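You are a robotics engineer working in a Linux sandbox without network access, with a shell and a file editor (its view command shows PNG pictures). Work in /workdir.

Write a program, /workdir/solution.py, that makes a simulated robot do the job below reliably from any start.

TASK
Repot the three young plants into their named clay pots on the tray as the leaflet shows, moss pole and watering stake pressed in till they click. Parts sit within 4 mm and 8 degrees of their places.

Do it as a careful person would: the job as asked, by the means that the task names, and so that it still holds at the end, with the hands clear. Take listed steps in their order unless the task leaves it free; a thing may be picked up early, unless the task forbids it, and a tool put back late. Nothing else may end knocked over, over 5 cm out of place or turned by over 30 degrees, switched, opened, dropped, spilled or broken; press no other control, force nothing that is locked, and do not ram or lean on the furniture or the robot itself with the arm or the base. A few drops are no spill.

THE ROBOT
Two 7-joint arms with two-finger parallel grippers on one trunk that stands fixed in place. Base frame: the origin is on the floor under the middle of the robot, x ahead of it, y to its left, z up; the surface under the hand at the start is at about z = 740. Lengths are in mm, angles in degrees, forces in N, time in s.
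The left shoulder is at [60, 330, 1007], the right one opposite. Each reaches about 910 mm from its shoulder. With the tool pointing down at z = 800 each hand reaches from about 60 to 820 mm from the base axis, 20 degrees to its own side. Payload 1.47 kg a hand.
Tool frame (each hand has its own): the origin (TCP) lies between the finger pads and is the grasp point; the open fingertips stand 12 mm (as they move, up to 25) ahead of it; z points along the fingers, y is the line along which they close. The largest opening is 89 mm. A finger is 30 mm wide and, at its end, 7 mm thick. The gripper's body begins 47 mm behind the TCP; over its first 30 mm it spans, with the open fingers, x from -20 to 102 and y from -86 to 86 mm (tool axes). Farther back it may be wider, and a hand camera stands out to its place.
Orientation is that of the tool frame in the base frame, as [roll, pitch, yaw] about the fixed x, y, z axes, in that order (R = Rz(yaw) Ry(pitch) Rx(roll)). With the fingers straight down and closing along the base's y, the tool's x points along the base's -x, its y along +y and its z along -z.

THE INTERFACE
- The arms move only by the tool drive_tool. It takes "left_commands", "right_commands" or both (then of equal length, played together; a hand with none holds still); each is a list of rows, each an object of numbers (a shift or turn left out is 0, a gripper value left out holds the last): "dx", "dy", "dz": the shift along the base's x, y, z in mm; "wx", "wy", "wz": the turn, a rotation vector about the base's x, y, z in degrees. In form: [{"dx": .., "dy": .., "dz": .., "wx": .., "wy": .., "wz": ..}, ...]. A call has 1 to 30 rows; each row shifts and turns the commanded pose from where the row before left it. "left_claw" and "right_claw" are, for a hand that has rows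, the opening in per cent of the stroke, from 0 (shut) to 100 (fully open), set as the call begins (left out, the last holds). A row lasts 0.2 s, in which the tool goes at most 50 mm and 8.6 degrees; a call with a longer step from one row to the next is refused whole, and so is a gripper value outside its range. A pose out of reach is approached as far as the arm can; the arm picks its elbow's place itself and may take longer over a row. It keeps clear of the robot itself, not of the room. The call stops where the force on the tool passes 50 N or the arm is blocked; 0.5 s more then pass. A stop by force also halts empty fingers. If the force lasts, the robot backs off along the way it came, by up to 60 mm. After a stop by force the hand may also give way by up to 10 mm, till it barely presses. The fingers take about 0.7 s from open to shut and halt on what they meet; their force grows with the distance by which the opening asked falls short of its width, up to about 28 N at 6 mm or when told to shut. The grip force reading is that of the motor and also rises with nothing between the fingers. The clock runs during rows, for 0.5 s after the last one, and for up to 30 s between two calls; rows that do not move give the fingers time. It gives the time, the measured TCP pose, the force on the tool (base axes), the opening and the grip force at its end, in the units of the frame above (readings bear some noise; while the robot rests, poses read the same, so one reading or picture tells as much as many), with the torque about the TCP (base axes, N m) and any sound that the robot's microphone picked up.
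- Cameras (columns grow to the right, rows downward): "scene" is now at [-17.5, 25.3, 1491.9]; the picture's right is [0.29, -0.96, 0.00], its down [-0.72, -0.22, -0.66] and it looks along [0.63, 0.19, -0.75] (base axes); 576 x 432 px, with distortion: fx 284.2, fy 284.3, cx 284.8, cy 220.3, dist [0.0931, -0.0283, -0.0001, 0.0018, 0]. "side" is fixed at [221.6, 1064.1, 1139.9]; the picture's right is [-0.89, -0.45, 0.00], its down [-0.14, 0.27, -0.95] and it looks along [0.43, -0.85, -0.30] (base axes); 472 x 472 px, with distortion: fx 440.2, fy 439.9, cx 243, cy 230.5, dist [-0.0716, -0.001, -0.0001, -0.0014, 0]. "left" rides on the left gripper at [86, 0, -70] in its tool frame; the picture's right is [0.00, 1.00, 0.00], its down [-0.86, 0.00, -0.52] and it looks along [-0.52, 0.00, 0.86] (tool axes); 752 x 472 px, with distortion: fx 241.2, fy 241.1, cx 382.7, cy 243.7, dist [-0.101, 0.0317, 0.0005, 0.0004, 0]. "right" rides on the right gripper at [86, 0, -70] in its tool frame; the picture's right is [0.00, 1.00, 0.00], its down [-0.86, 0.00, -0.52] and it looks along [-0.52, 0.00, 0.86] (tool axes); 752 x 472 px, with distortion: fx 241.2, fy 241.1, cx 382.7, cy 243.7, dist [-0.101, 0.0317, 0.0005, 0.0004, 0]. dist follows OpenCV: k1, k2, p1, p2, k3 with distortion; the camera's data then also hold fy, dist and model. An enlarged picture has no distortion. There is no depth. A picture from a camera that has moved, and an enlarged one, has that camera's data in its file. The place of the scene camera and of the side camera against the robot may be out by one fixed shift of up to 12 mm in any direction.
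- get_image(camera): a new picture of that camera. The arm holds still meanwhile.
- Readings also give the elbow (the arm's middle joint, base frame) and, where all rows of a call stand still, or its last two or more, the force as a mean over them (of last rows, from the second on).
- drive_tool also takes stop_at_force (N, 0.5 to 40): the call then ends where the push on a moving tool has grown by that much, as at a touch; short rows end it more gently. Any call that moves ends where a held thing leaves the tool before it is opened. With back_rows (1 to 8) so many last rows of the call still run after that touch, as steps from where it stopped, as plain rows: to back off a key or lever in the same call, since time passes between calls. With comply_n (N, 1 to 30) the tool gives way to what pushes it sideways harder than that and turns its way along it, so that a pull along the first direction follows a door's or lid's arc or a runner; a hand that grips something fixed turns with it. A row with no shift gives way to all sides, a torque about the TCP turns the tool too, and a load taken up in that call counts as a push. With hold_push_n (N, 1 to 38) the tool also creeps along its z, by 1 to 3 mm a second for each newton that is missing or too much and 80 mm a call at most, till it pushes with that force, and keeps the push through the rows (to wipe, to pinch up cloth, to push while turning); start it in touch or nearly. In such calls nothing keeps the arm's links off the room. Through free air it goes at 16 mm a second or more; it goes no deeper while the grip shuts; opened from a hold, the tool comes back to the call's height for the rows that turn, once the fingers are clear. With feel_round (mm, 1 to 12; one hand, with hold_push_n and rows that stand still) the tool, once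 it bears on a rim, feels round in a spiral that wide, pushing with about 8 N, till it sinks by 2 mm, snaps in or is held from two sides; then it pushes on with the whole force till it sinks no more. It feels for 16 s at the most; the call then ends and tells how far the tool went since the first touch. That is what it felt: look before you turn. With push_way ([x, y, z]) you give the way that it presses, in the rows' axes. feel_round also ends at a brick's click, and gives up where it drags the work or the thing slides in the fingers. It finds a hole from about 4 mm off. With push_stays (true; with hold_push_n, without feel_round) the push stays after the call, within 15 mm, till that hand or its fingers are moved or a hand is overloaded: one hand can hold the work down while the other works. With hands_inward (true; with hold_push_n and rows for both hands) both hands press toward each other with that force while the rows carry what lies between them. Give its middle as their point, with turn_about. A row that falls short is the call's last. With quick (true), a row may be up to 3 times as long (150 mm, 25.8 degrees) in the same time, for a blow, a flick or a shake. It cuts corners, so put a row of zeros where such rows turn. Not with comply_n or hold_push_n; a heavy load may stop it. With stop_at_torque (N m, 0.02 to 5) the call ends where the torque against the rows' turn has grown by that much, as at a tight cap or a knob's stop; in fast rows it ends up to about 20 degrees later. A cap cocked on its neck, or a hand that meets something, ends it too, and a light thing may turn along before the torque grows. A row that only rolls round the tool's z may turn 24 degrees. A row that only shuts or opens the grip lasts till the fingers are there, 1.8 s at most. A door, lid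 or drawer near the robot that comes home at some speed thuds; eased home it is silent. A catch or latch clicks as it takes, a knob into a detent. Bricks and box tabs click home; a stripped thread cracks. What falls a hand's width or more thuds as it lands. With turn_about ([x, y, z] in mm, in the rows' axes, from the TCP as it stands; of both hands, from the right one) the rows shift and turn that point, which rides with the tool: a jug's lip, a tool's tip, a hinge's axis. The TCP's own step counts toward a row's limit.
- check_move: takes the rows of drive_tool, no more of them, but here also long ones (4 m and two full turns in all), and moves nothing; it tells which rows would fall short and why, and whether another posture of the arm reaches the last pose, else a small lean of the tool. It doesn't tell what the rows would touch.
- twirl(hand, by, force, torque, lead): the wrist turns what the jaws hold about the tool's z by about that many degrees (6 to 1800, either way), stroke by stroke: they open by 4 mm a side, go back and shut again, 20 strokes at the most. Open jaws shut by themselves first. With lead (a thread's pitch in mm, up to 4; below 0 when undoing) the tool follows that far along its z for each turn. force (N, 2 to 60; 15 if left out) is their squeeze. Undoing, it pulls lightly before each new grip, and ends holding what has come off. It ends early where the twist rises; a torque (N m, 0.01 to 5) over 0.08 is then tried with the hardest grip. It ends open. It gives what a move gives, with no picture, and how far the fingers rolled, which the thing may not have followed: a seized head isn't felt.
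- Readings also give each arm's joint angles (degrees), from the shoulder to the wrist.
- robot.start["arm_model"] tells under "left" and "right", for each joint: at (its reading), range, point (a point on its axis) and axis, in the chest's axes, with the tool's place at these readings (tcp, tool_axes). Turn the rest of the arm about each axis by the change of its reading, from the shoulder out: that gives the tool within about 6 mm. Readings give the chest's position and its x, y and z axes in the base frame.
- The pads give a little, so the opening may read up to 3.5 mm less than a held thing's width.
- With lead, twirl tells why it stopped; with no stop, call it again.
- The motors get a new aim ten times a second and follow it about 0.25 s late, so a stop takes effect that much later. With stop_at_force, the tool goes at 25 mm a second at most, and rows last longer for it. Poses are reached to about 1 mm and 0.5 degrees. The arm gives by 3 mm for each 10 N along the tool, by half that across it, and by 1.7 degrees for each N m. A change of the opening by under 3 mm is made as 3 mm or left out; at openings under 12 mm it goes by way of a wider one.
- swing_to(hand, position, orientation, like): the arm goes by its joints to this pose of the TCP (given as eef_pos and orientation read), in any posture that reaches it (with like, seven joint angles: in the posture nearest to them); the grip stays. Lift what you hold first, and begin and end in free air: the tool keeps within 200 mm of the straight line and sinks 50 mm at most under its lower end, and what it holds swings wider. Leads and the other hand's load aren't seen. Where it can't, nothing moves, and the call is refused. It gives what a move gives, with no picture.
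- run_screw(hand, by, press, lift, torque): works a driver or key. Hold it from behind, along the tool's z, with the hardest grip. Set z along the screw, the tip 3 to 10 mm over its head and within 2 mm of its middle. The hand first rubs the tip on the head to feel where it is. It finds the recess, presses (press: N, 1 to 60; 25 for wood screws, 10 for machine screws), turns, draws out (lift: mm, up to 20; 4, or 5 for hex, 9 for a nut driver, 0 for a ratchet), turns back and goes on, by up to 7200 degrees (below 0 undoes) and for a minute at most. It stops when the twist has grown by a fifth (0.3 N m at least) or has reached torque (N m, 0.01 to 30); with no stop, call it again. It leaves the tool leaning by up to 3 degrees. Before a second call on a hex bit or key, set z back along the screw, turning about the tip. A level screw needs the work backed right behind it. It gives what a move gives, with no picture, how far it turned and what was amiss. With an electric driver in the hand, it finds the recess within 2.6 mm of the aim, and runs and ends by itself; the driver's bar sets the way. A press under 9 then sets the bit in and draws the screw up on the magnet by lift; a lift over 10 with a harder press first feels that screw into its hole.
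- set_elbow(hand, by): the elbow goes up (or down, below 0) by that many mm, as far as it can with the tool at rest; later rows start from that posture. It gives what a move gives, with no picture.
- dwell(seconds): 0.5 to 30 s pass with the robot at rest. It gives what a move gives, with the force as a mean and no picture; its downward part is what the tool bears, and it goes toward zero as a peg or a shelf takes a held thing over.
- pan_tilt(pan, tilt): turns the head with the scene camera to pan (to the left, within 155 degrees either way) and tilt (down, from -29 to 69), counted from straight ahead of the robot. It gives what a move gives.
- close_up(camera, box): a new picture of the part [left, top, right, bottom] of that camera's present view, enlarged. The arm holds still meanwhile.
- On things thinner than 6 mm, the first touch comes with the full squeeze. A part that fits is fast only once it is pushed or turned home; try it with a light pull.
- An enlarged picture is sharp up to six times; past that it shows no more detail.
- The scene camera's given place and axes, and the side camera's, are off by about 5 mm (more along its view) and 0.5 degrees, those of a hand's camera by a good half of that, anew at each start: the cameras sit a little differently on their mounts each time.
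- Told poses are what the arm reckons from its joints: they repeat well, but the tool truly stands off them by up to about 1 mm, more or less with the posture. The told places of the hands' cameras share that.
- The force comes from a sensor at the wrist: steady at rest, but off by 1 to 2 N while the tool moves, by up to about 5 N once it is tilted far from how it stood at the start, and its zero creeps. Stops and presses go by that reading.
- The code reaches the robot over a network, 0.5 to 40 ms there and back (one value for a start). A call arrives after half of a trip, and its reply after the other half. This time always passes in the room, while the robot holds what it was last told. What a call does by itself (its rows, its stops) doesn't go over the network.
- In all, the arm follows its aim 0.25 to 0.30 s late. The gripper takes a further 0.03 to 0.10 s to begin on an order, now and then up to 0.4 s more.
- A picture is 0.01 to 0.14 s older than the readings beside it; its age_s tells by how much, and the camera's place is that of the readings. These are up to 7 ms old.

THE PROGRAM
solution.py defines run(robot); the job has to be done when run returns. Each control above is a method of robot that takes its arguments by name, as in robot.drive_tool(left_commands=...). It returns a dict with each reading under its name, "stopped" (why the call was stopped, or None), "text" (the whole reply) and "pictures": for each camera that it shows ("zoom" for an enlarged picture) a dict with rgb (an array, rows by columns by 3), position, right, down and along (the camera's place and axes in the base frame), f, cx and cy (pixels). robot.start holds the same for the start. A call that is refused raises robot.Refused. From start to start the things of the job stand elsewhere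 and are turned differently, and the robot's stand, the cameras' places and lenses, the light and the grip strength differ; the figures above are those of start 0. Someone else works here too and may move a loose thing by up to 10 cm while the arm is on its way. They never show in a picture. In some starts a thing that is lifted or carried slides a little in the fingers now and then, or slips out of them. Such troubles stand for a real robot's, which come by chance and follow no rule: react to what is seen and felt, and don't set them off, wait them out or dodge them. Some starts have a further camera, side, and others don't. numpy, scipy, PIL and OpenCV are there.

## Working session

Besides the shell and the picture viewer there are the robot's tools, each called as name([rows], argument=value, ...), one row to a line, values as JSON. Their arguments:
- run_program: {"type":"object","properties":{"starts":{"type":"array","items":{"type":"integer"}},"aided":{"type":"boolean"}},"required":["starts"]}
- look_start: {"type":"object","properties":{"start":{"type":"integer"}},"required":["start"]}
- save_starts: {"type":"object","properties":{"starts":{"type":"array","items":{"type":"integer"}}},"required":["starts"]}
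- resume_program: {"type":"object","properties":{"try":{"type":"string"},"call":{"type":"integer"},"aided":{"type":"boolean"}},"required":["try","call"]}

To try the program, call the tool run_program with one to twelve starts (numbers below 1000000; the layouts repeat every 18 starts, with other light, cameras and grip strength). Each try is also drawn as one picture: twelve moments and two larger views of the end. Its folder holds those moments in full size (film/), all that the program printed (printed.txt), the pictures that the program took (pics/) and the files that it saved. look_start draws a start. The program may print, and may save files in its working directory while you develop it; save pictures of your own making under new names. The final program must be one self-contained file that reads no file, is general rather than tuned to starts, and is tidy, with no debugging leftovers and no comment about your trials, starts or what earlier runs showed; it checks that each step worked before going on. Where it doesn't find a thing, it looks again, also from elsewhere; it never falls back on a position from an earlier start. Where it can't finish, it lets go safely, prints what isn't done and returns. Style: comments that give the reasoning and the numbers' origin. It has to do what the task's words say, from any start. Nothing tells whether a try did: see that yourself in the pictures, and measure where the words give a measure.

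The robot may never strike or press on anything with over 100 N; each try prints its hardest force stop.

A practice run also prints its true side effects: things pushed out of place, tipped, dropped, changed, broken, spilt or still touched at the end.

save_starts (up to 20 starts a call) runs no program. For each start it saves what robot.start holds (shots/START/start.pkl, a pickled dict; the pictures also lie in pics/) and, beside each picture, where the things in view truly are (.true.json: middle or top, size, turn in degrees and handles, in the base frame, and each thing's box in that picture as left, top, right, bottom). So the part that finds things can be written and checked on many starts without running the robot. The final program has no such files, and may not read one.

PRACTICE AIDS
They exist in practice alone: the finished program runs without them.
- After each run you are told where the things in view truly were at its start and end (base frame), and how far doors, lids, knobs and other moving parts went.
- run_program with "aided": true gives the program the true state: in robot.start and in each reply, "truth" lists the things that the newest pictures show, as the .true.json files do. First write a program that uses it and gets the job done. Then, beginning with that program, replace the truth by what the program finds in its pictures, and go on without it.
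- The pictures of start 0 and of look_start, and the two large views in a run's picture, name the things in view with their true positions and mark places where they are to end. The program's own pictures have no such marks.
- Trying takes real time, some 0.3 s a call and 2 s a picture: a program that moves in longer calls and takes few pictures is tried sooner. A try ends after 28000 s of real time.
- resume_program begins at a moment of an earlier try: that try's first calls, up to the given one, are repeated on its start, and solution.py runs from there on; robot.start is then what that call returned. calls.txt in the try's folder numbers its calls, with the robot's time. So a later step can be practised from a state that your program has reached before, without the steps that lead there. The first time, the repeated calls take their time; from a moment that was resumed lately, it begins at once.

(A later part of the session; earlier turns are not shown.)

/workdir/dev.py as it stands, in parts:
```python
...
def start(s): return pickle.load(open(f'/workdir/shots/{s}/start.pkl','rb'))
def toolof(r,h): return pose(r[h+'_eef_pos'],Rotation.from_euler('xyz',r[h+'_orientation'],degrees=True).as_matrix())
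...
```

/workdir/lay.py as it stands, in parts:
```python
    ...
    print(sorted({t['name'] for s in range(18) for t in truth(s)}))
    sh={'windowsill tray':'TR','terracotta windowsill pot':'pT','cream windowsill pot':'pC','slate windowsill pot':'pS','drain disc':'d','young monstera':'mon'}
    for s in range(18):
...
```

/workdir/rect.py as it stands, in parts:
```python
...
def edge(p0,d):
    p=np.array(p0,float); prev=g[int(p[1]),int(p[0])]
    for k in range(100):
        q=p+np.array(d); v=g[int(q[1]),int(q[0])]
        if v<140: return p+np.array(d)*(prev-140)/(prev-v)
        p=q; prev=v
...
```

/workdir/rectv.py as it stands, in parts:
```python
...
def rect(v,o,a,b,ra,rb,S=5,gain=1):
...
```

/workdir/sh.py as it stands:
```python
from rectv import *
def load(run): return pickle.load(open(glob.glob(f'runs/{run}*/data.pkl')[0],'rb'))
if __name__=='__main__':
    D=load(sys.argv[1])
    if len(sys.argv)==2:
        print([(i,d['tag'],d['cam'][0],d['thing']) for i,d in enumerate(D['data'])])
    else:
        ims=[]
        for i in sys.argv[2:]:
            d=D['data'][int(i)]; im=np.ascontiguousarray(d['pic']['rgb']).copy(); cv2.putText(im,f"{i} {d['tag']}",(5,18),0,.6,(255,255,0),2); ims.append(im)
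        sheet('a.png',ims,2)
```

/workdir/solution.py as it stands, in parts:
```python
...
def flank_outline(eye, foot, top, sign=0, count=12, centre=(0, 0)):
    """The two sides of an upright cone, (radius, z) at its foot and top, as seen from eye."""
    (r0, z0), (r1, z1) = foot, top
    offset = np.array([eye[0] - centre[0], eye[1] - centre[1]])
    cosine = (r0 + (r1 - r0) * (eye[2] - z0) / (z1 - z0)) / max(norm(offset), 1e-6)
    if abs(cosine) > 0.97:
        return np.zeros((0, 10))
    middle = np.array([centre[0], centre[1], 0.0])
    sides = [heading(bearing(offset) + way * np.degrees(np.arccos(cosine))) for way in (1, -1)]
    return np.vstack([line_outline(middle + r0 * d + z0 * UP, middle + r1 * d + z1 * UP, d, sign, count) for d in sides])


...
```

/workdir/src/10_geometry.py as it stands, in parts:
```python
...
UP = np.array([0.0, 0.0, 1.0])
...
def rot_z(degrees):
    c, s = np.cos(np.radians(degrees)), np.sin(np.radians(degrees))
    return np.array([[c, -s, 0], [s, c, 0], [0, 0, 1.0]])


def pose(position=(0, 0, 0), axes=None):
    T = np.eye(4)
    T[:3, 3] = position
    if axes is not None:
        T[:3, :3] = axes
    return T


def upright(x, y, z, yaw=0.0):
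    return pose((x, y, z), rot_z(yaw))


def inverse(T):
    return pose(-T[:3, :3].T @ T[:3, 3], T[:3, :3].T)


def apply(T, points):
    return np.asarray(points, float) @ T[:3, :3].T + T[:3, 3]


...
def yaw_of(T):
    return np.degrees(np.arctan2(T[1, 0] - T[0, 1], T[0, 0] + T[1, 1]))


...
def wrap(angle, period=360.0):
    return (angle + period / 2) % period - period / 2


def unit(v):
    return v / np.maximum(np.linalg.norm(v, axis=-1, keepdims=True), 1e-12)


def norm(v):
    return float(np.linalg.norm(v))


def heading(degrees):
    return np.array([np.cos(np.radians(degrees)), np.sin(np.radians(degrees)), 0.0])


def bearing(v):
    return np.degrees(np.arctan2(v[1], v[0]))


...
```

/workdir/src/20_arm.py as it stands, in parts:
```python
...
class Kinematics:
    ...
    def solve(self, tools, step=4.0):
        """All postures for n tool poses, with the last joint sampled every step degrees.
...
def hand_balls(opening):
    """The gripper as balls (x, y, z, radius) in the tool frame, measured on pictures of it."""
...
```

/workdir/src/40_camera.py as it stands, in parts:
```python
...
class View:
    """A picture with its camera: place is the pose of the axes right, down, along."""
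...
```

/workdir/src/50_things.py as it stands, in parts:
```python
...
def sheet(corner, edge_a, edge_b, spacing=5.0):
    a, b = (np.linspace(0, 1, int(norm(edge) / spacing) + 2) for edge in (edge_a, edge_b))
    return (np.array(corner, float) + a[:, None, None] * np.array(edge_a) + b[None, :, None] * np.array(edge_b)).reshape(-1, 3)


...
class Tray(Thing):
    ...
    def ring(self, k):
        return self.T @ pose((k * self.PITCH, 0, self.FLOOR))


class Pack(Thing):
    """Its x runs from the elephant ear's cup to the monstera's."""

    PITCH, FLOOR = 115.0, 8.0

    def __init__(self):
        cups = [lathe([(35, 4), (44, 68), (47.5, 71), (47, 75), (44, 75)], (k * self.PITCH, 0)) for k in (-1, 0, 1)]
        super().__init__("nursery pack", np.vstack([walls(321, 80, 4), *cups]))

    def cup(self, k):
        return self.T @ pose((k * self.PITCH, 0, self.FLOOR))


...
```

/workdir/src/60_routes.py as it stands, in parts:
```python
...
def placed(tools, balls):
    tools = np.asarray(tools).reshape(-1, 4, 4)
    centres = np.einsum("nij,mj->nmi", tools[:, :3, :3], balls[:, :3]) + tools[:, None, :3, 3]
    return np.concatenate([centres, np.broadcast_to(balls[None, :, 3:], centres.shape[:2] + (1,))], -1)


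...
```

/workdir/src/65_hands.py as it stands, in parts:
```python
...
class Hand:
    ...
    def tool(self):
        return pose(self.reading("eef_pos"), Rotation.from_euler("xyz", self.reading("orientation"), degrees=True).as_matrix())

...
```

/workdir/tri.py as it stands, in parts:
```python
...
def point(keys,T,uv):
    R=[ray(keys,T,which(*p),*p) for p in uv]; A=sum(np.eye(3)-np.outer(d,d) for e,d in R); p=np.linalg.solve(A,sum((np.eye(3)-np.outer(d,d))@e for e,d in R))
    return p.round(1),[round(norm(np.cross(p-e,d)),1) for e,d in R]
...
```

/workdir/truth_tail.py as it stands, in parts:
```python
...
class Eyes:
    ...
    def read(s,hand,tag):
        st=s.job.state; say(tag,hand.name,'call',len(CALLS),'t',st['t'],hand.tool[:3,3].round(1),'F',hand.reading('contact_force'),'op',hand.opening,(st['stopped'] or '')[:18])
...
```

View /workdir/a.png

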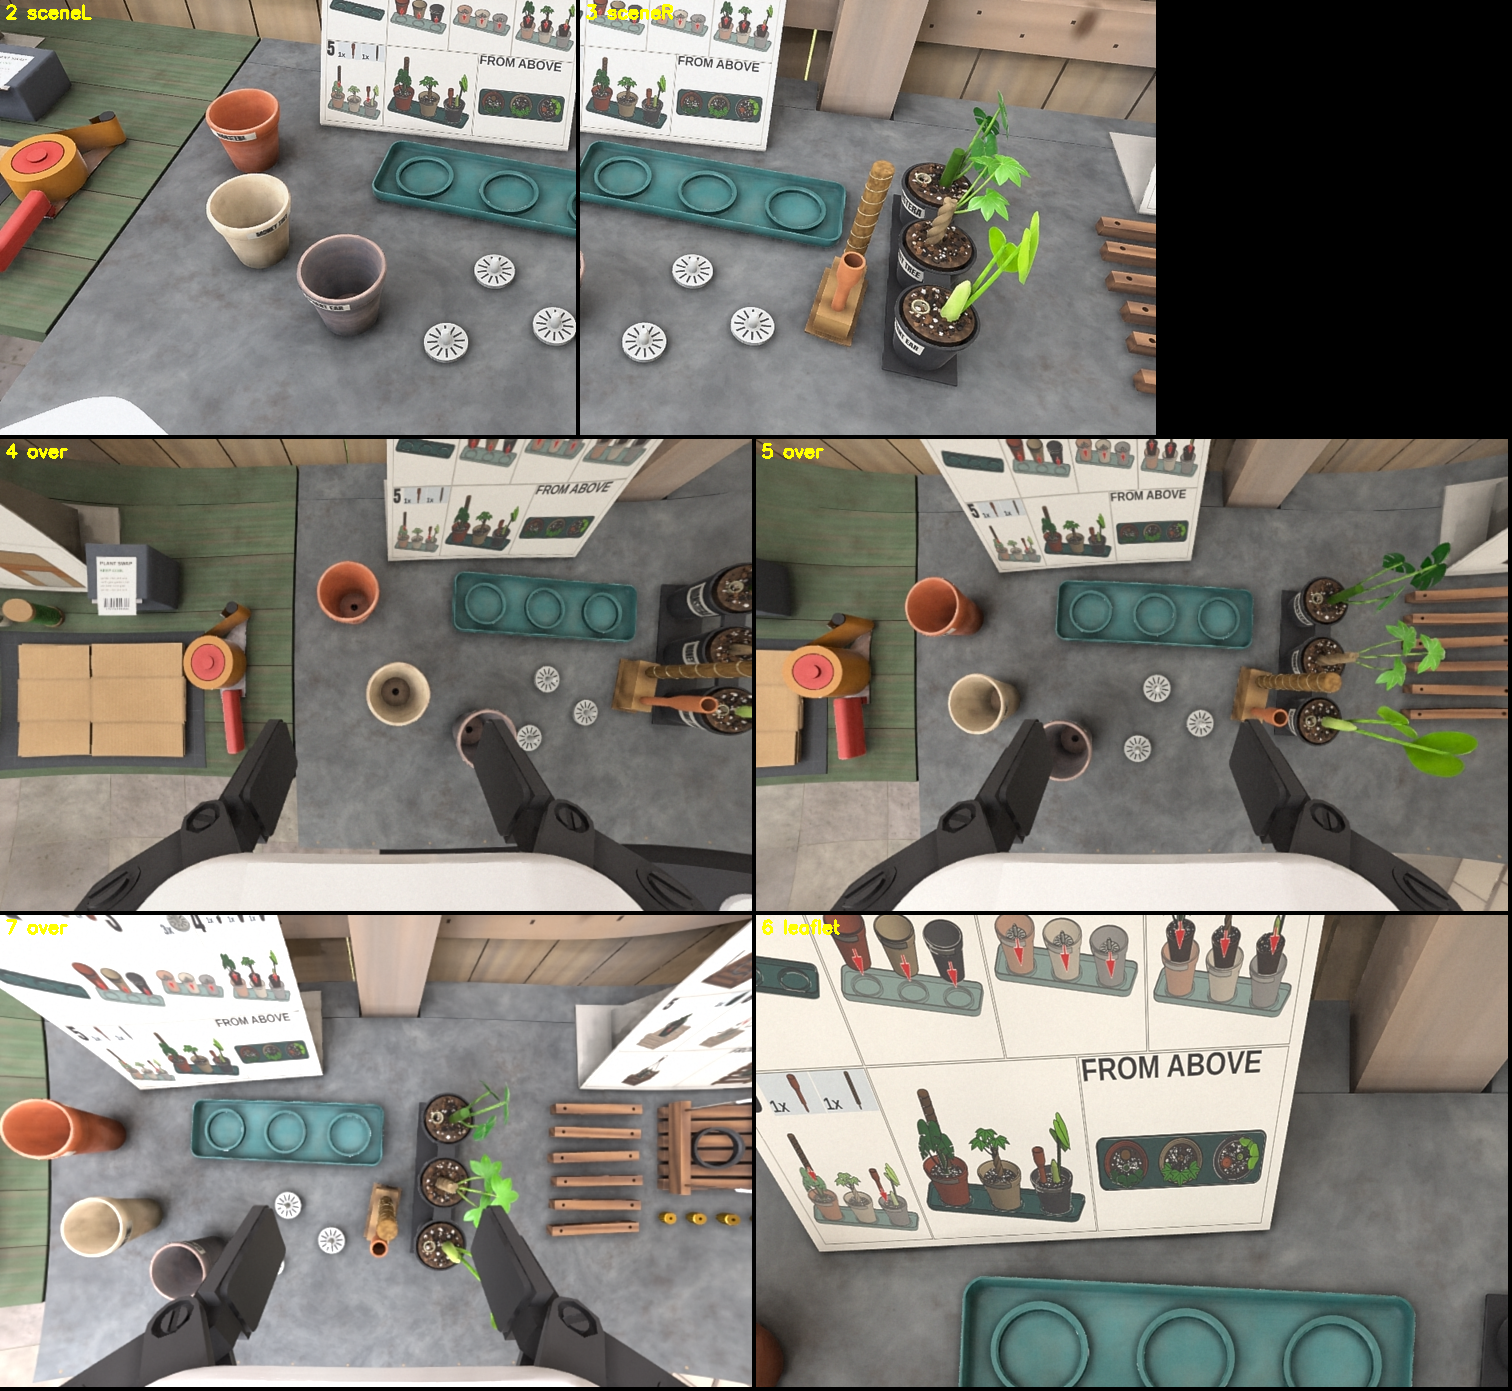

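```bash
cd /workdir; cp -r src src_old1; cat > t24.py <<'E'
from sh import *
for s in (0,1,5,9):
    r=start(s)
    for h in('left','right'):
        M=inverse(toolof(r,h))@View(r['pictures'][h]).told; print(s,h,M[:3,3],Rotation.from_matrix(M[:3,:3]).as_rotvec(degrees=True))
D=load('023_start3')
for i in (5,6,1,2): p=D['data'][i]['pic']; print({k:(np.round(v,3) if k!='rgb' else v.shape) for k,v in p.items() if k!='model'})
print(D['start'].keys())
E
python3 t24.py | cut -c1-420; cat > t25.py <<'E'
from sh import *
D=load('023_start3'); d=D['data']
ix=lambda tag,th:[x for x in d if x['tag']==tag and x['thing']==th]
ims=[]
def tp(x,name): 
    t=[t for t in x['truth'] if name in t['name']][0]; return t
x=ix('above',4)[0]; t=tp(x,'tray'); T=upright(*t['centre'][:2],740,t['yaw']); v=View(x['pic'])
ims.append(rect(v,apply(T,(135,0,12)),T[:3,0],T[:3,1],(-80,85),(-75,75),S=3,gain=1.3))
x=ix('top',13)[0]; t=tp(x,'stake'); p=tp(x,'pole') ; x=ix('entry',12)[0]; v=View(x['pic']); t=tp(x,'block'); T=upright(*t['centre'][:2],740,t['yaw']+90)
ims.append(rect(v,apply(T,(0,0,38)),T[:3,0],T[:3,1],(-80,85),(-75,75),S=3))
x=[x for x in d if x['tag']=='socket'][1]; v=View(x['pic']); t=tp(x,'pack'); T=upright(*t['centre'][:2],740,t['yaw']+90)
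ims.append(rect(v,apply(T,(0,0,75)),T[:3,0],T[:3,1],(-180,180),(-75,75),S=1.5,gain=1.6))
for th,n in((11,'ear'),(10,'money'),(9,'monst')):
    x=ix('entry',th)[-1 if th==11 else 0]; t=tp(x,n); T=upright(*t['centre'][:2],t['foot_top_z'][0],t['yaw'])@pose((0,9.2,0)); v=View(x['pic'])
    ims.append(rect(v,apply(T,(0,0,70)),T[:3,0],T[:3,1],(-60,60),(-60,60),S=4,gain=1.3))
sheet('a.png',ims,3)
E
python3 t25.py
```

```text
0 left [ 86.3   1.1 -70.5] [-24.46 -24.4   87.52]
0 right [ 87.14  -0.16 -69.66] [-24.43 -24.34  87.57]
1 left [ 86.5   1.2 -70.6] [-24.47 -24.51  87.61]
1 right [ 87.2  -0.8 -69.8] [-24.5  -24.49  87.59]
5 left [ 84.6  -1.  -70.7] [-24.42 -24.38  87.52]
5 right [ 86.1   1.2 -69.9] [-24.45 -24.36  87.52]
9 left [ 85.13  -1.38 -70.65] [-24.43 -24.39  87.56]
9 right [ 85.9    0.75 -70.  ] [-24.39 -24.43  87.57]
{'position': array([ 596.7,  130. , 1254.7]), 'right': array([ 0.01, -1.  , -0.  ]), 'down': array([-1.  , -0.01,  0.  ]), 'along': array([-0.,  0., -1.]), 'f': np.float64(241.2), 'cx': np.float64(382.7), 'cy': np.float64(243.7), 'fy': np.float64(241.1), 'dist': array([-0.1 ,  0.03,  0.  ,  0.  ,  0.  ]), 'age_s': np.float64(0.043), 'rgb': (472, 752, 3)}
{'position': array([ 596.7,  130. , 1254.7]), 'right': array([ 0.01, -1.  , -0.  ]), 'down': array([-1.  , -0.01,  0.  ]), 'along': array([-0.,  0., -1.]), 'f': np.float64(542.5), 'cx': np.float64(392.9), 'cy': np.float64(597.5), 'age_s': np.float64(0.016), 'rgb': (472, 752, 3)}
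{'position': array([ -14.8,   18.5, 1493.2]), 'right': array([ 0.21, -0.98,  0.  ]), 'down': array([-0.73, -0.15, -0.67]), 'along': array([ 0.65,  0.14, -0.74]), 'f': np.float64(255.4), 'cx': np.float64(284.8), 'cy': np.float64(220.3), 'fy': np.float64(255.5), 'dist': array([ 0.09, -0.03, -0.  ,  0.  ,  0.  ]), 'age_s': np.float64(0.04), 'rgb': (432, 576, 3)}
{'position': array([ -14.8,   18.5, 1493.2]), 'right': array([ 0.21, -0.98,  0.  ]), 'down': array([-0.73, -0.15, -0.67]), 'along': array([ 0.65,  0.14, -0.74]), 'f': np.float64(682.6), 'cx': np.float64(454.1), 'cy': np.float64(237.7), 'age_s': np.float64(0.037), 'rgb': (435, 576, 3)}
dict_keys(['stopped', 'text', 't', 'left_eef_pos', 'left_orientation', 'left_contact_force', 'left_ft_torque', 'left_opening', 'left_grasp_force', 'left_joint angles', 'left_elbow', 'right_eef_pos', 'right_orientation', 'right_contact_force', 'right_ft_torque', 'right_opening', 'right_grasp_force', 'right_joint angles', 'right_elbow', 'chest position', 'chest axes', 'head pan, tilt', 'truth', 'pictures', 'arm_model']Traceback (most recent call last):
  File "/workdir/t25.py", line 11, in <module>
    x=[x for x in d if x['tag']=='socket'][1]; v=View(x['pic']); t=tp(x,'pack'); T=upright(*t['centre'][:2],740,t['yaw']+90)
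                                                                   ~~^^^^^^^^^^
  File "/workdir/t25.py", line 6, in tp
    t=[t for t in x['truth'] if name in t['name']][0]; return t
      ~~~~~~~~~~~~~~~~~~~~~~~~~~~~~~~~~~~~~~~~~~~~^^^
IndexError: list index out of range
```

View /workdir/a.png

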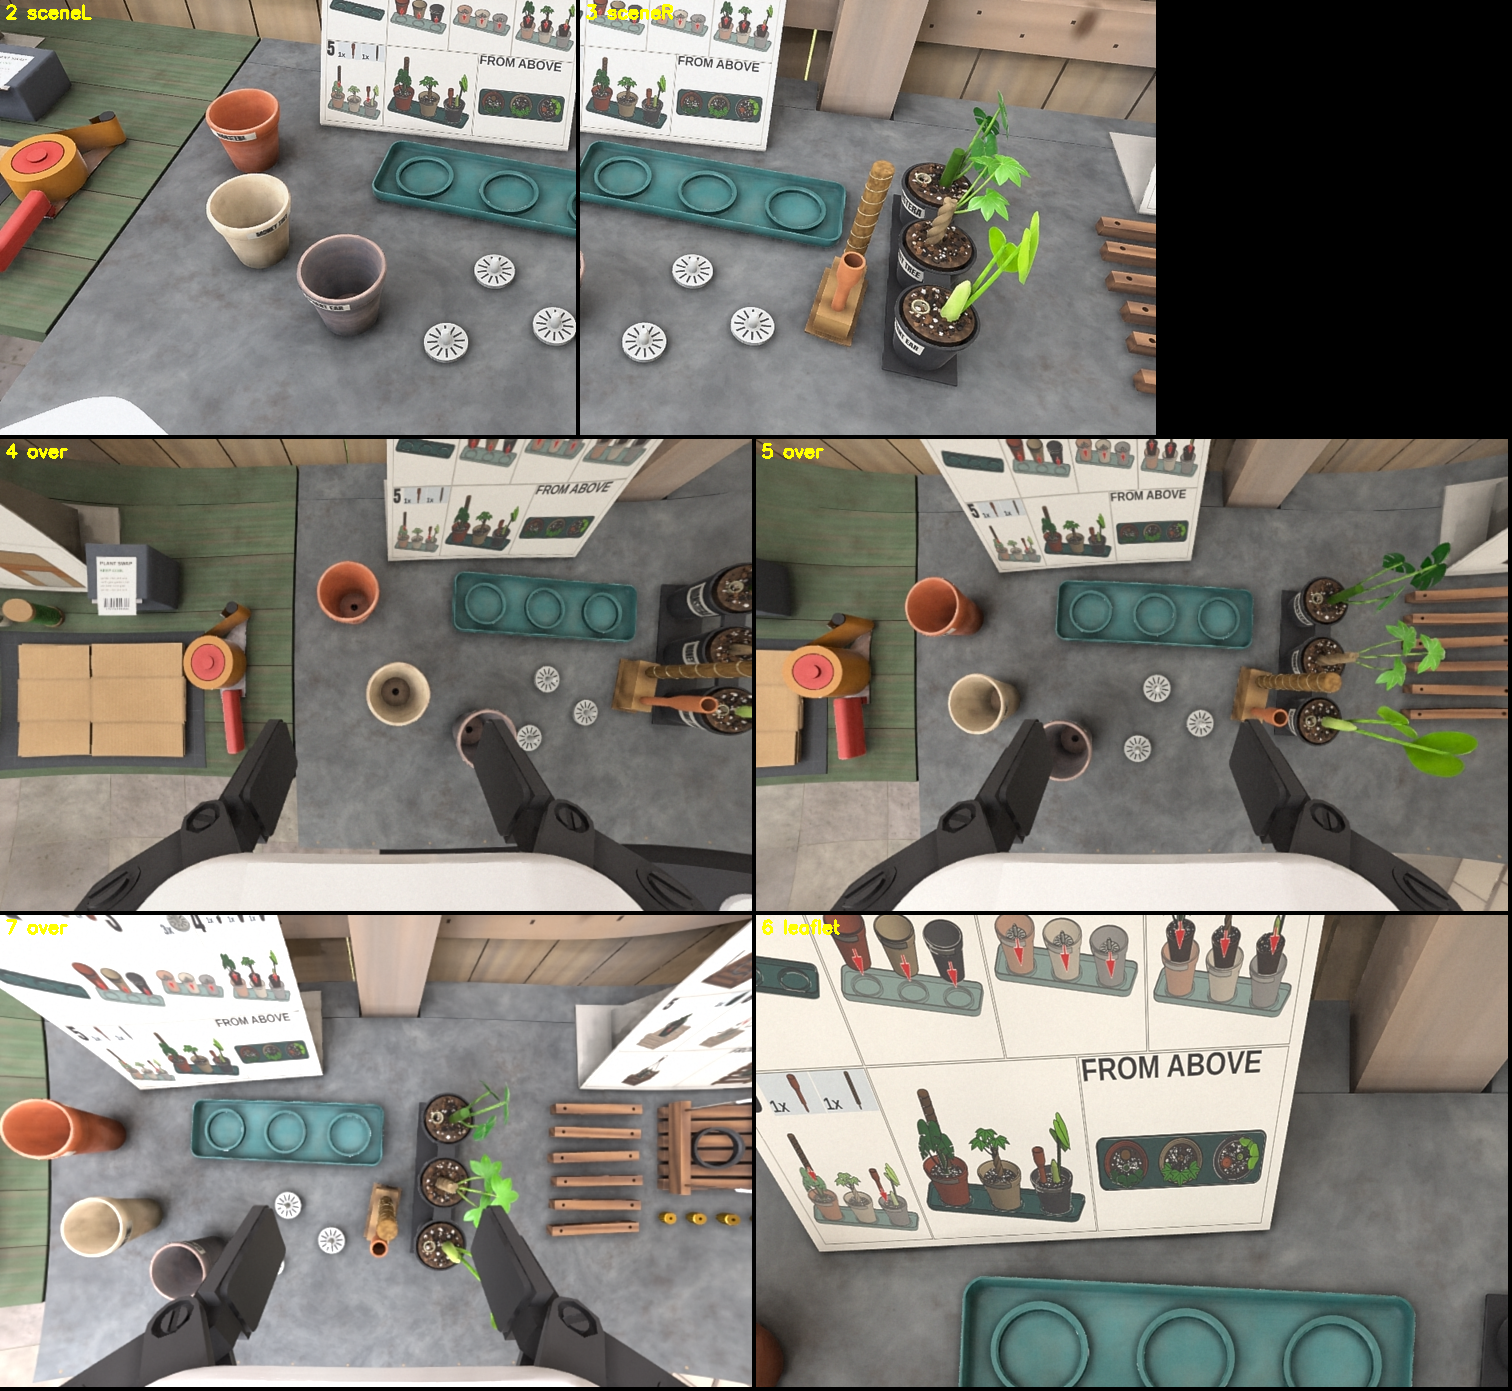

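```bash
cd /workdir; cat > src/40_camera.py <<'E'


# ---------------------------------------------------------------- pictures

class View:
    """A picture with its camera. place is the pose of the axes right, down, along; screens are the balls of the
    gripper in front of it. Colours are kept as logarithms: their differences don't depend on exposure or colour cast."""

    def __init__(self, picture, place=None, screens=np.zeros((0, 4))):
        axes = np.array([picture["right"], picture["down"], picture["along"]], float).T
        self.place = pose(picture["position"], Rotation.from_matrix(axes).as_matrix()) if place is None else place
        self.screens = screens
        self.focal = np.array([picture["f"], picture.get("fy", picture["f"])], float)
        self.centre = np.array([picture["cx"], picture["cy"]], float)
        self.dist = np.array(picture.get("dist", np.zeros(5)), float)
        self.tone = np.log(cv2.GaussianBlur(np.asarray(picture["rgb"], np.float32), (0, 0), 0.7) + 25)

    @property
    def eye(self):
        return self.place[:3, 3]

    def pixels(self, points):
        """Pixels of points in the base frame; those behind or far beside the lens come out off the picture."""
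        local = (np.asarray(points, float) - self.eye) @ self.place[:3, :3]
        depth = np.maximum(local[..., 2], 1e-3)
        x, y = local[..., 0] / depth, local[..., 1] / depth
        r2 = x * x + y * y
        k1, k2, p1, p2, k3 = self.dist
        wide = r2 > (5.0 if k2 >= 0 else 2.5)
        r2 = np.where(wide, 0, r2)
        gain = 1 + r2 * (k1 + r2 * (k2 + r2 * k3))
        bent = np.stack([x * gain + 2 * p1 * x * y + p2 * (r2 + 2 * x * x),
                         y * gain + p1 * (r2 + 2 * y * y) + 2 * p2 * x * y], -1)
        return np.where(wide[..., None], -1e4, bent * self.focal + self.centre)

    def rays(self, pixels):
        matrix = np.array([[self.focal[0], 0, self.centre[0]], [0, self.focal[1], self.centre[1]], [0, 0, 1]])
        flat = cv2.undistortPointsIter(np.asarray(pixels, float).reshape(-1, 1, 2), matrix, self.dist, None, None,
                                       (cv2.TERM_CRITERIA_COUNT, 30, 0)).reshape(-1, 2)
        return unit(np.c_[flat, np.ones(len(flat))] @ self.place[:3, :3].T)

    def inside(self, pixels, margin=2.0):
        return np.all((pixels >= margin) & (pixels <= np.array(self.tone.shape[1::-1]) - 1 - margin), axis=-1)

    def colours(self, pixels):
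        flat = np.asarray(pixels, np.float32).reshape(-1, 2)
        padded = np.resize(flat, (len(flat) // 1000 + 1, 1000, 2))
        out = cv2.remap(self.tone, padded, None, cv2.INTER_LINEAR, borderMode=cv2.BORDER_REPLICATE)
        return out.reshape(-1, 3)[:len(flat)].reshape(np.shape(pixels)[:-1] + (3,))

    def scale(self, point):
        """Millimetres to a pixel at that point."""
        return norm(point - self.eye) / self.focal[0]

    def shows(self, points, balls=np.zeros((0, 4))):
        """Which points are in the picture, with neither the gripper nor any of the balls well in front of them."""
        balls = np.vstack([self.screens, balls])
        ranges, centres = np.linalg.norm(points - self.eye, axis=1)[:, None], balls[:, :3] - self.eye
        along = (points - self.eye) / ranges @ centres.T
        crossed = (np.sum(centres ** 2, 1) - along ** 2 < balls[:, 3] ** 2) & (along > 0) & (along < ranges - 12)
        return self.inside(self.pixels(points)) & ~crossed.any(1)
E
cat > src/45_fit.py <<'E'


# ---------------------------------------------------------------- fitting known outlines to pictures
# An outline is an array of rows: a point, the direction of the edge, the outward direction across it, and the
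# kind of contrast: weights on (inside - outside) of the log red, green and blue; with ANY, every change counts.

LIGHT, WARM, GREEN, TEAL, ANY = np.array([(1 / 3, 1 / 3, 1 / 3), (1, 0, -1), (-0.5, 1, -0.5), (-1, 0.6, 0.4), (0, 0, 0)])
NO_EDGES = np.zeros((0, 12))


def circle_edge(radius, z, kind, count=48, centre=(0, 0)):
    outward = ring(1.0, 0.0, count)
    return np.c_[ring(radius, z, count, centre), np.cross(UP, outward), outward, np.tile(kind, (count, 1))]


def line_edge(start, end, across, kind, count=12):
    start, end = np.array(start, float), np.array(end, float)
    return np.c_[np.linspace(start, end, count), np.tile(np.r_[unit(end - start), across, kind], (count, 1))]


def box_edges(length, width, z, kind, corner=4.0, spacing=8.0):
    sides = [(np.array(d), a, b) for d, a, b in (((1, 0, 0), length, width), ((-1, 0, 0), length, width),
                                                 ((0, 1, 0), width, length), ((0, -1, 0), width, length))]
    return np.vstack([line_edge(*(d * a / 2 + way * (b / 2 - corner) * np.cross(UP, d) + z * UP for way in (1, -1)), d, kind,
                                int(b / spacing)) for d, a, b in sides])


def flank_edges(eye, foot, top, kind, count=12, centre=(0, 0)):
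    """The two sides of an upright cone, (radius, z) at its foot and top, as seen from eye."""
    (r0, z0), (r1, z1) = foot, top
    middle = np.array([*centre, 0.0])
    cosine = (r0 + (r1 - r0) * (eye[2] - z0) / (z1 - z0)) / max(norm((eye - middle)[:2]), 1e-6)
    if abs(cosine) > 0.9:
        return NO_EDGES
    sides = [heading(bearing(eye - middle) + way * np.degrees(np.arccos(cosine))) for way in (1, -1)]
    return np.vstack([line_edge(middle + r0 * d + z0 * UP, middle + r1 * d + z1 * UP, d, kind, count) for d in sides])


def facing(eye, edges, flare=0.0):
    """Which edges have their wall turned to the eye. The wall widens upward by flare (mm a mm)."""
    return np.sum((eye - edges[:, :3]) * (edges[:, 6:9] - flare * UP), 1) > 0


def contrast(change, kind):
    return np.where(np.any(kind, axis=-1), np.sum(change * kind, -1), np.linalg.norm(change, axis=-1) / np.sqrt(3))


def edge_normals(view, T, outline):
    """The outline's pixels, and there the edge's direction and its outward normal."""
    points = apply(T, outline[:, :3])
    pixels = view.pixels(points)
    tangent, across = (view.pixels(points + 0.3 * outline[:, k:k + 3] @ T[:3, :3].T) - pixels for k in (3, 6))
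    normal = unit(tangent)[:, ::-1] * (1, -1)
    return pixels, unit(tangent), normal * np.where(np.sum(normal * across, 1) < 0, -1, 1)[:, None]


def find_edges(view, T, outline, reach):
    """The nearest clear edge within reach pixels of each point of the outline: (pixel, normal, found)."""
    pixels, tangent, normal = edge_normals(view, T, outline)
    steps = np.arange(-reach - 2.0, reach + 2.1)
    along = pixels[:, None] + steps[None, :, None] * normal[:, None]
    colour = sum(view.colours(along + k * tangent[:, None]) for k in (-1.5, 0, 1.5)) / 3
    strength = contrast(colour[:, :-2] - colour[:, 2:], outline[:, None, 9:])
    before, here, after = strength[:, :-2], strength[:, 1:-1], strength[:, 2:]
    # 0.03 is about three times the grain; past 0.3 a stronger edge is no likelier to be the right one.
    peak = (here >= before) & (here > after) & (here > 0.03)
    merit = np.where(peak, np.sqrt(np.clip(here, 0, 0.3)) * np.exp(-(steps[2:-2] / reach) ** 2), 0)
    best = np.arange(len(merit)), merit.argmax(1)
    a, b, c = before[best], here[best], after[best]
    offset = steps[2:-2][best[1]] + np.clip(0.5 * (a - c) / np.minimum(a - 2 * b + c, -1e-9), -0.5, 0.5)
    return pixels + offset[:, None] * normal, normal, merit.max(1) > 0


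def nudged(T, change, pivot):
    """T shifted by change[:3] and turned by change[3:] (degrees, base axes) about the point pivot."""
    turn = Rotation.from_rotvec(np.radians(change[3:])).as_matrix()
    return pose(pivot + change[:3] + turn @ (T[:3, 3] - pivot), turn @ T[:3, :3])


def fit_outline(sights, T, spread, reaches, pivot=None):
    """Moves T till each (view, outline) of sights lies on its picture's edges. spread is how far each of the six
    freedoms may be off (mm, degrees about pivot); reaches are the search widths in mm, round by round.
    Gives the pose and the share of the outline that met an edge."""
    sights = [(view, outline) for view, outline in sights if len(outline)]
    pivot = T[:3, 3] if pivot is None else pivot
    spread, change, share = np.maximum(np.array(spread, float), 1e-3), np.zeros(6), 0.0
    for reach in reaches:
        now, matches = nudged(T, change, pivot), []
        for view, outline in sights:
            size = view.scale(apply(now, outline[:, :3].mean(0)))
            target, normal, found = find_edges(view, now, outline, int(np.clip(np.ceil(reach / size), 2, 60)))
            matches.append((view, outline[found, :3], target[found], normal[found], size))
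        if sum(len(match[1]) for match in matches) < 12:
            return T, 0.0

        def misses(trial):
            """In pixels, but no finer than the half millimetre to which the outlines are known."""
            at = nudged(T, trial, pivot)
            return np.concatenate([np.sum((view.pixels(apply(at, points)) - target) * normal, 1) * size / max(size, 0.5)
                                   for view, points, target, normal, size in matches])

        for softness in reach * np.array([1.2, 0.6, 0.3]):
            miss = misses(change)
            slope = np.stack([(misses(change + 0.02 * step) - miss) / 0.02 for step in np.eye(6)], 1)
            weight = 0.25 / (1 + (miss / max(softness, 1.2)) ** 2) ** 2
            change = change - np.linalg.solve(slope.T @ (slope * weight[:, None]) + np.diag(spread ** -2.0),
                                              slope.T @ (weight * miss) + change / spread ** 2)
        share = np.sum(np.abs(misses(change)) < 1.5) / sum(len(outline) for _, outline in sights)
    return nudged(T, change, pivot), float(share)


def search(views, outline_for, T, span, step, turns=(0.0,), count=1):
    """Tries the level edges of an outline at every shift of T within span (x, y) and every one of the turns, on the
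    pictures laid flat at those edges' heights. Gives the count best poses: starts that are free of false edges nearby."""
    half, gap = np.ceil(np.asarray(span) * np.ones(2) / step).astype(int), max(0.8 * step, 1.2)
    scores = np.zeros((len(turns), *(2 * half + 1)), np.float32)
    for view in views:
        edges = outline_for(apply(inverse(T), view.eye))
        edges = edges[np.abs(edges[:, 5]) < 1e-6]
        margin = int(np.linalg.norm(edges[:, :2], axis=1).max(initial=0) / step + gap / step) + 2
        grid = np.stack(np.meshgrid(*(step * np.arange(-n - margin, n + margin + 1) for n in half), [0], indexing="ij"), -1)[:, :, 0]
        for z, *kind in np.unique(edges[:, [2, 9, 10, 11]], axis=0):
            plan = view.colours(view.pixels(grid + T[:3, 3] + z * UP))
            plan = plan @ np.float32(kind if any(kind) else LIGHT)
            level = edges[np.all(edges[:, [2, 9, 10, 11]] == (z, *kind), axis=1)]
            for score, turn in zip(scores, turns):
                axes = rot_z(yaw_of(T) + turn)[:2].T
                inner, outer = (np.round((level[:, :3] + way * gap * level[:, 6:9]) @ axes / step).astype(int) + margin for way in (-1, 1))
                for a, b in zip(inner, outer):
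                    change = np.subtract(*(plan[i:i + score.shape[0], j:j + score.shape[1]] for i, j in (a, b)))
                    score += np.clip(change if any(kind) else np.abs(change), -0.15, 0.25)
    best = scores.max(0)
    peaks = np.argwhere(best == ndimage.maximum_filter(best, int(30 / step) | 1))
    peaks = peaks[np.argsort(-best[tuple(peaks.T)])[:count]]
    return [upright(*T[:2, 3] + step * (peak - half), T[2, 3], yaw_of(T) + turns[scores[(slice(None), *peak)].argmax()]) for peak in peaks]
E
cat > src/72_mount.py <<'E'


# ---------------------------------------------------------------- the hand cameras' mounts

# The mount as given; the true one is a few millimetres off it, anew at each start.
MOUNT = pose((86.3, 0, -70.3), Rotation.from_rotvec((-24.41, -24.41, 87.58), degrees=True).as_matrix())


def finger_outline():
    """Edges of the fully open fingers (dark on whatever lies behind) in the tool frame, measured on pictures."""
    edges = np.vstack([line_edge(a, b, across, -LIGHT, count) for a, b, across, count in (
        ((-11.1, 44.4, 13.85), (8.9, 44.4, 13.85), (0, -1, 1), 12), ((-15.8, 44.4, 7.9), (-15.8, 44.4, -20.1), (-1, -1, 0), 16),
        ((14.1, 51.4, 8.9), (14.1, 51.4, 1.9), (1, 1, 0), 6), ((13.5, 52.95, -4.1), (13.5, 52.9, -22.1), (1, 1, 0), 12),
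        ((12.7, 47.5, 14.4), (12.7, 50, 14.4), (0, 0, 1), 5), ((4.9, 71.1, -36.1), (4.9, 79.8, -45.1), (0, 1, 1), 12))])
    return np.vstack([edges, edges * np.r_[[1, -1, 1] * 3, 1, 1, 1]])


def true_mount(pictures):
    """The camera's pose on the tool, from where its pictures show the open fingers."""
    edges, views = finger_outline(), [View(picture, MOUNT) for picture in pictures]
    ticks = np.arange(-8, 8.1, 0.8)
    shifts = np.stack(np.meshgrid(ticks, ticks, ticks), -1).reshape(-1, 3)
    pixels, normal = views[0].pixels(edges[:, :3] + shifts[:, None]), edge_normals(views[0], np.eye(4), edges)[2]
    merit = sum(np.clip((view.colours(pixels + 2 * normal) - view.colours(pixels - 2 * normal)) @ LIGHT, -0.1, 0.3).sum(1) for view in views)
    fingers, _ = fit_outline([(view, edges) for view in views], pose(shifts[merit.argmax()]), (2, 2, 2, 0, 0, 0), (1.2, 1.0))
    return inverse(fingers) @ MOUNT
E
cat > data.py <<'E'
from sh import *
import functools
NAMES=['tray','pack','block','terracotta w','cream w','slate w','disc','disc','disc','monstera','money','ear','pole','stake']
def tpose(t):
    y=t['yaw']; n=t['name']
    if 'tray' in n: y=wrap(y+90,180)-90
    if 'pack' in n or 'block' in n: y=wrap(y+90,180)
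    T=upright(*t['centre'][:2],t['foot_top_z'][0],y)
    return T@pose((0,9.2,0)) if 'young' in n else T
def draw(v,T,o,im=None,col=(255,0,255)):
    im=v.rgb.copy() if im is None else im
    for u,w in v.pixels(apply(T,o[:,:3])):
        if abs(u)<5000 and abs(w)<5000: cv2.circle(im,(int(u*16),int(w*16)),14,col,-1,cv2.LINE_AA,4)
    return im
def crop(v,im,pts,size=360,pad=12):
    p=v.pixels(pts); p=p[abs(p).max(1)<3000]; c=(p.min(0)+p.max(0))/2; r=np.ptp(p,axis=0).max()/2+pad
    return cv2.warpAffine(im,np.array([[size/2/r,0,size/2-c[0]*size/2/r],[0,size/2/r,size/2-c[1]*size/2/r]]),(size,size),flags=cv2.INTER_CUBIC),lambda q:(v.pixels(q)-c)*size/2/r+size/2
def overlay(v,T,o,size=360,gain=1.,txt=''):
    im,f=crop(v,np.clip(v.rgb*gain,0,255).astype('u1'),apply(T,o[:,:3]),size)
    for u,w in f(apply(T,o[:,:3])):
        if abs(u)<5000 and abs(w)<5000: cv2.circle(im,(int(u*16),int(w*16)),18,(255,0,255),-1,cv2.LINE_AA,4)
    cv2.putText(im,txt,(3,14),0,.45,(255,255,0)); return im
@functools.lru_cache(None)
def run_data(run):
    D=load(run); d=D['data']
    D['mount']={h:true_mount([D['start']['pictures'][h]]+[x['pic'] for x in d if x['cam']==h and x['tag']=='over'][:2]) for h in('left','right')}
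    last={}
    for x in [dict(truth=D['start']['truth'])]+d:
        x['true']=true={}; x['tilt']={}
        for t in x['truth']:
            ks=[k for k,n in enumerate(NAMES) if n in t['name'] and 'cedar' not in t['name']]
            if ks==[6,7,8]:
                if 'belief' not in x or x['belief'][6] is None: ks=[k for k in ks if k not in true]
                else: ks=[min(ks,key=lambda k:norm(x['belief'][k][:2,3]-t['centre'][:2]))]
            if ks: true[ks[0]]=tpose(t); x['tilt'][ks[0]]=t['tilt']
        last.update(true); x['all']=dict(last)
        if 'pic' in x:
            h=x['cam']
            if h=='scene': x['view']=View(x['pic'])
            else:
                x['tool']=tool=toolof(x['state'],h); x['view']=View(x['pic'],tool@D['mount'][h],placed(tool,hand_balls(round(x['state'][h+'_opening'])))[0])
            x['view'].rgb=np.ascontiguousarray(x['pic']['rgb'])
    return D
RUNS=['023_start0','023_start1','023_start3','023_start5']
E
cat > t25.py <<'E'
from data import *
for r in RUNS: print(r,[m[:3,3]-MOUNT[:3,3] for m in run_data(r)['mount'].values()])
d=run_data('023_start3')['data']
ix=lambda tag,th:[x for x in d if x['tag']==tag and x['thing']==th]
ims=[]
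def R(x,k,c,ra,rb,**kw): T=x['all'][k]; ims.append(rect(x['view'],apply(T,c),T[:3,0],T[:3,1],ra,rb,**kw))
R(ix('above',4)[0],0,(135,0,12),(-80,85),(-75,75),S=3,gain=1.3)
R(ix('entry',12)[0],2,(0,0,38),(-80,85),(-75,75),S=3)
R([x for x in d if x['tag']=='socket'][1],1,(0,0,75),(-180,180),(-75,75),S=1.5,gain=1.6)
for th in(11,10,9): R(ix('entry',th)[-1 if th==11 else 0],th,(0,0,70),(-60,60),(-60,60),S=4,gain=1.3)
sheet('a.png',ims,3)
E
python3 t25.py
```

```text
023_start0 [array([-0.26,  3.08,  2.57]), array([-2.34, -0.73,  3.47])]
023_start1 [array([-6.27,  0.03,  7.59]), array([ 0.62, -0.57,  3.38])]
023_start3 [array([-4.89, -1.15,  2.65]), array([-5.51,  2.4 ,  9.83])]
023_start5 [array([-4.42, -1.33,  4.65]), array([-0.22, -0.33,  1.11])]
```

```bash
cd /workdir; python3 - <<'E'
s=open('src/72_mount.py').read()
a=s.index('        ((-11.1'); b=s.index('    return np.vstack([edges, edges')
s=s[:a]+'''        ((-8.9, 44.4, 10.05), (11.1, 44.4, 10.05), (0, -1, 1), 12), ((-13.6, 44.4, 4.1), (-13.6, 44.4, -23.9), (-1, -1, 0), 16),
        ((16.3, 51.4, 5.1), (16.3, 51.4, -1.9), (1, 1, 0), 6), ((15.7, 52.95, -7.9), (15.7, 52.9, -25.9), (1, 1, 0), 12),
        ((14.9, 47.5, 10.6), (14.9, 50, 10.6), (0, 0, 1), 5), ((7.1, 71.1, -39.9), (7.1, 79.8, -48.9), (0, 1, 1), 12))])
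'''+s[b:]
open('src/72_mount.py','w').write(s)
E
python3 t25.py
```

```text
023_start0 [array([ 1.94,  3.08, -1.22]), array([-0.14, -0.73, -0.33])]
023_start1 [array([-4.07,  0.03,  3.8 ]), array([ 2.83, -0.57, -0.43])]
023_start3 [array([-2.69, -1.15, -1.16]), array([-3.32,  2.4 ,  6.05])]
023_start5 [array([-2.22, -1.33,  0.84]), array([ 1.98, -0.33, -2.69])]
```

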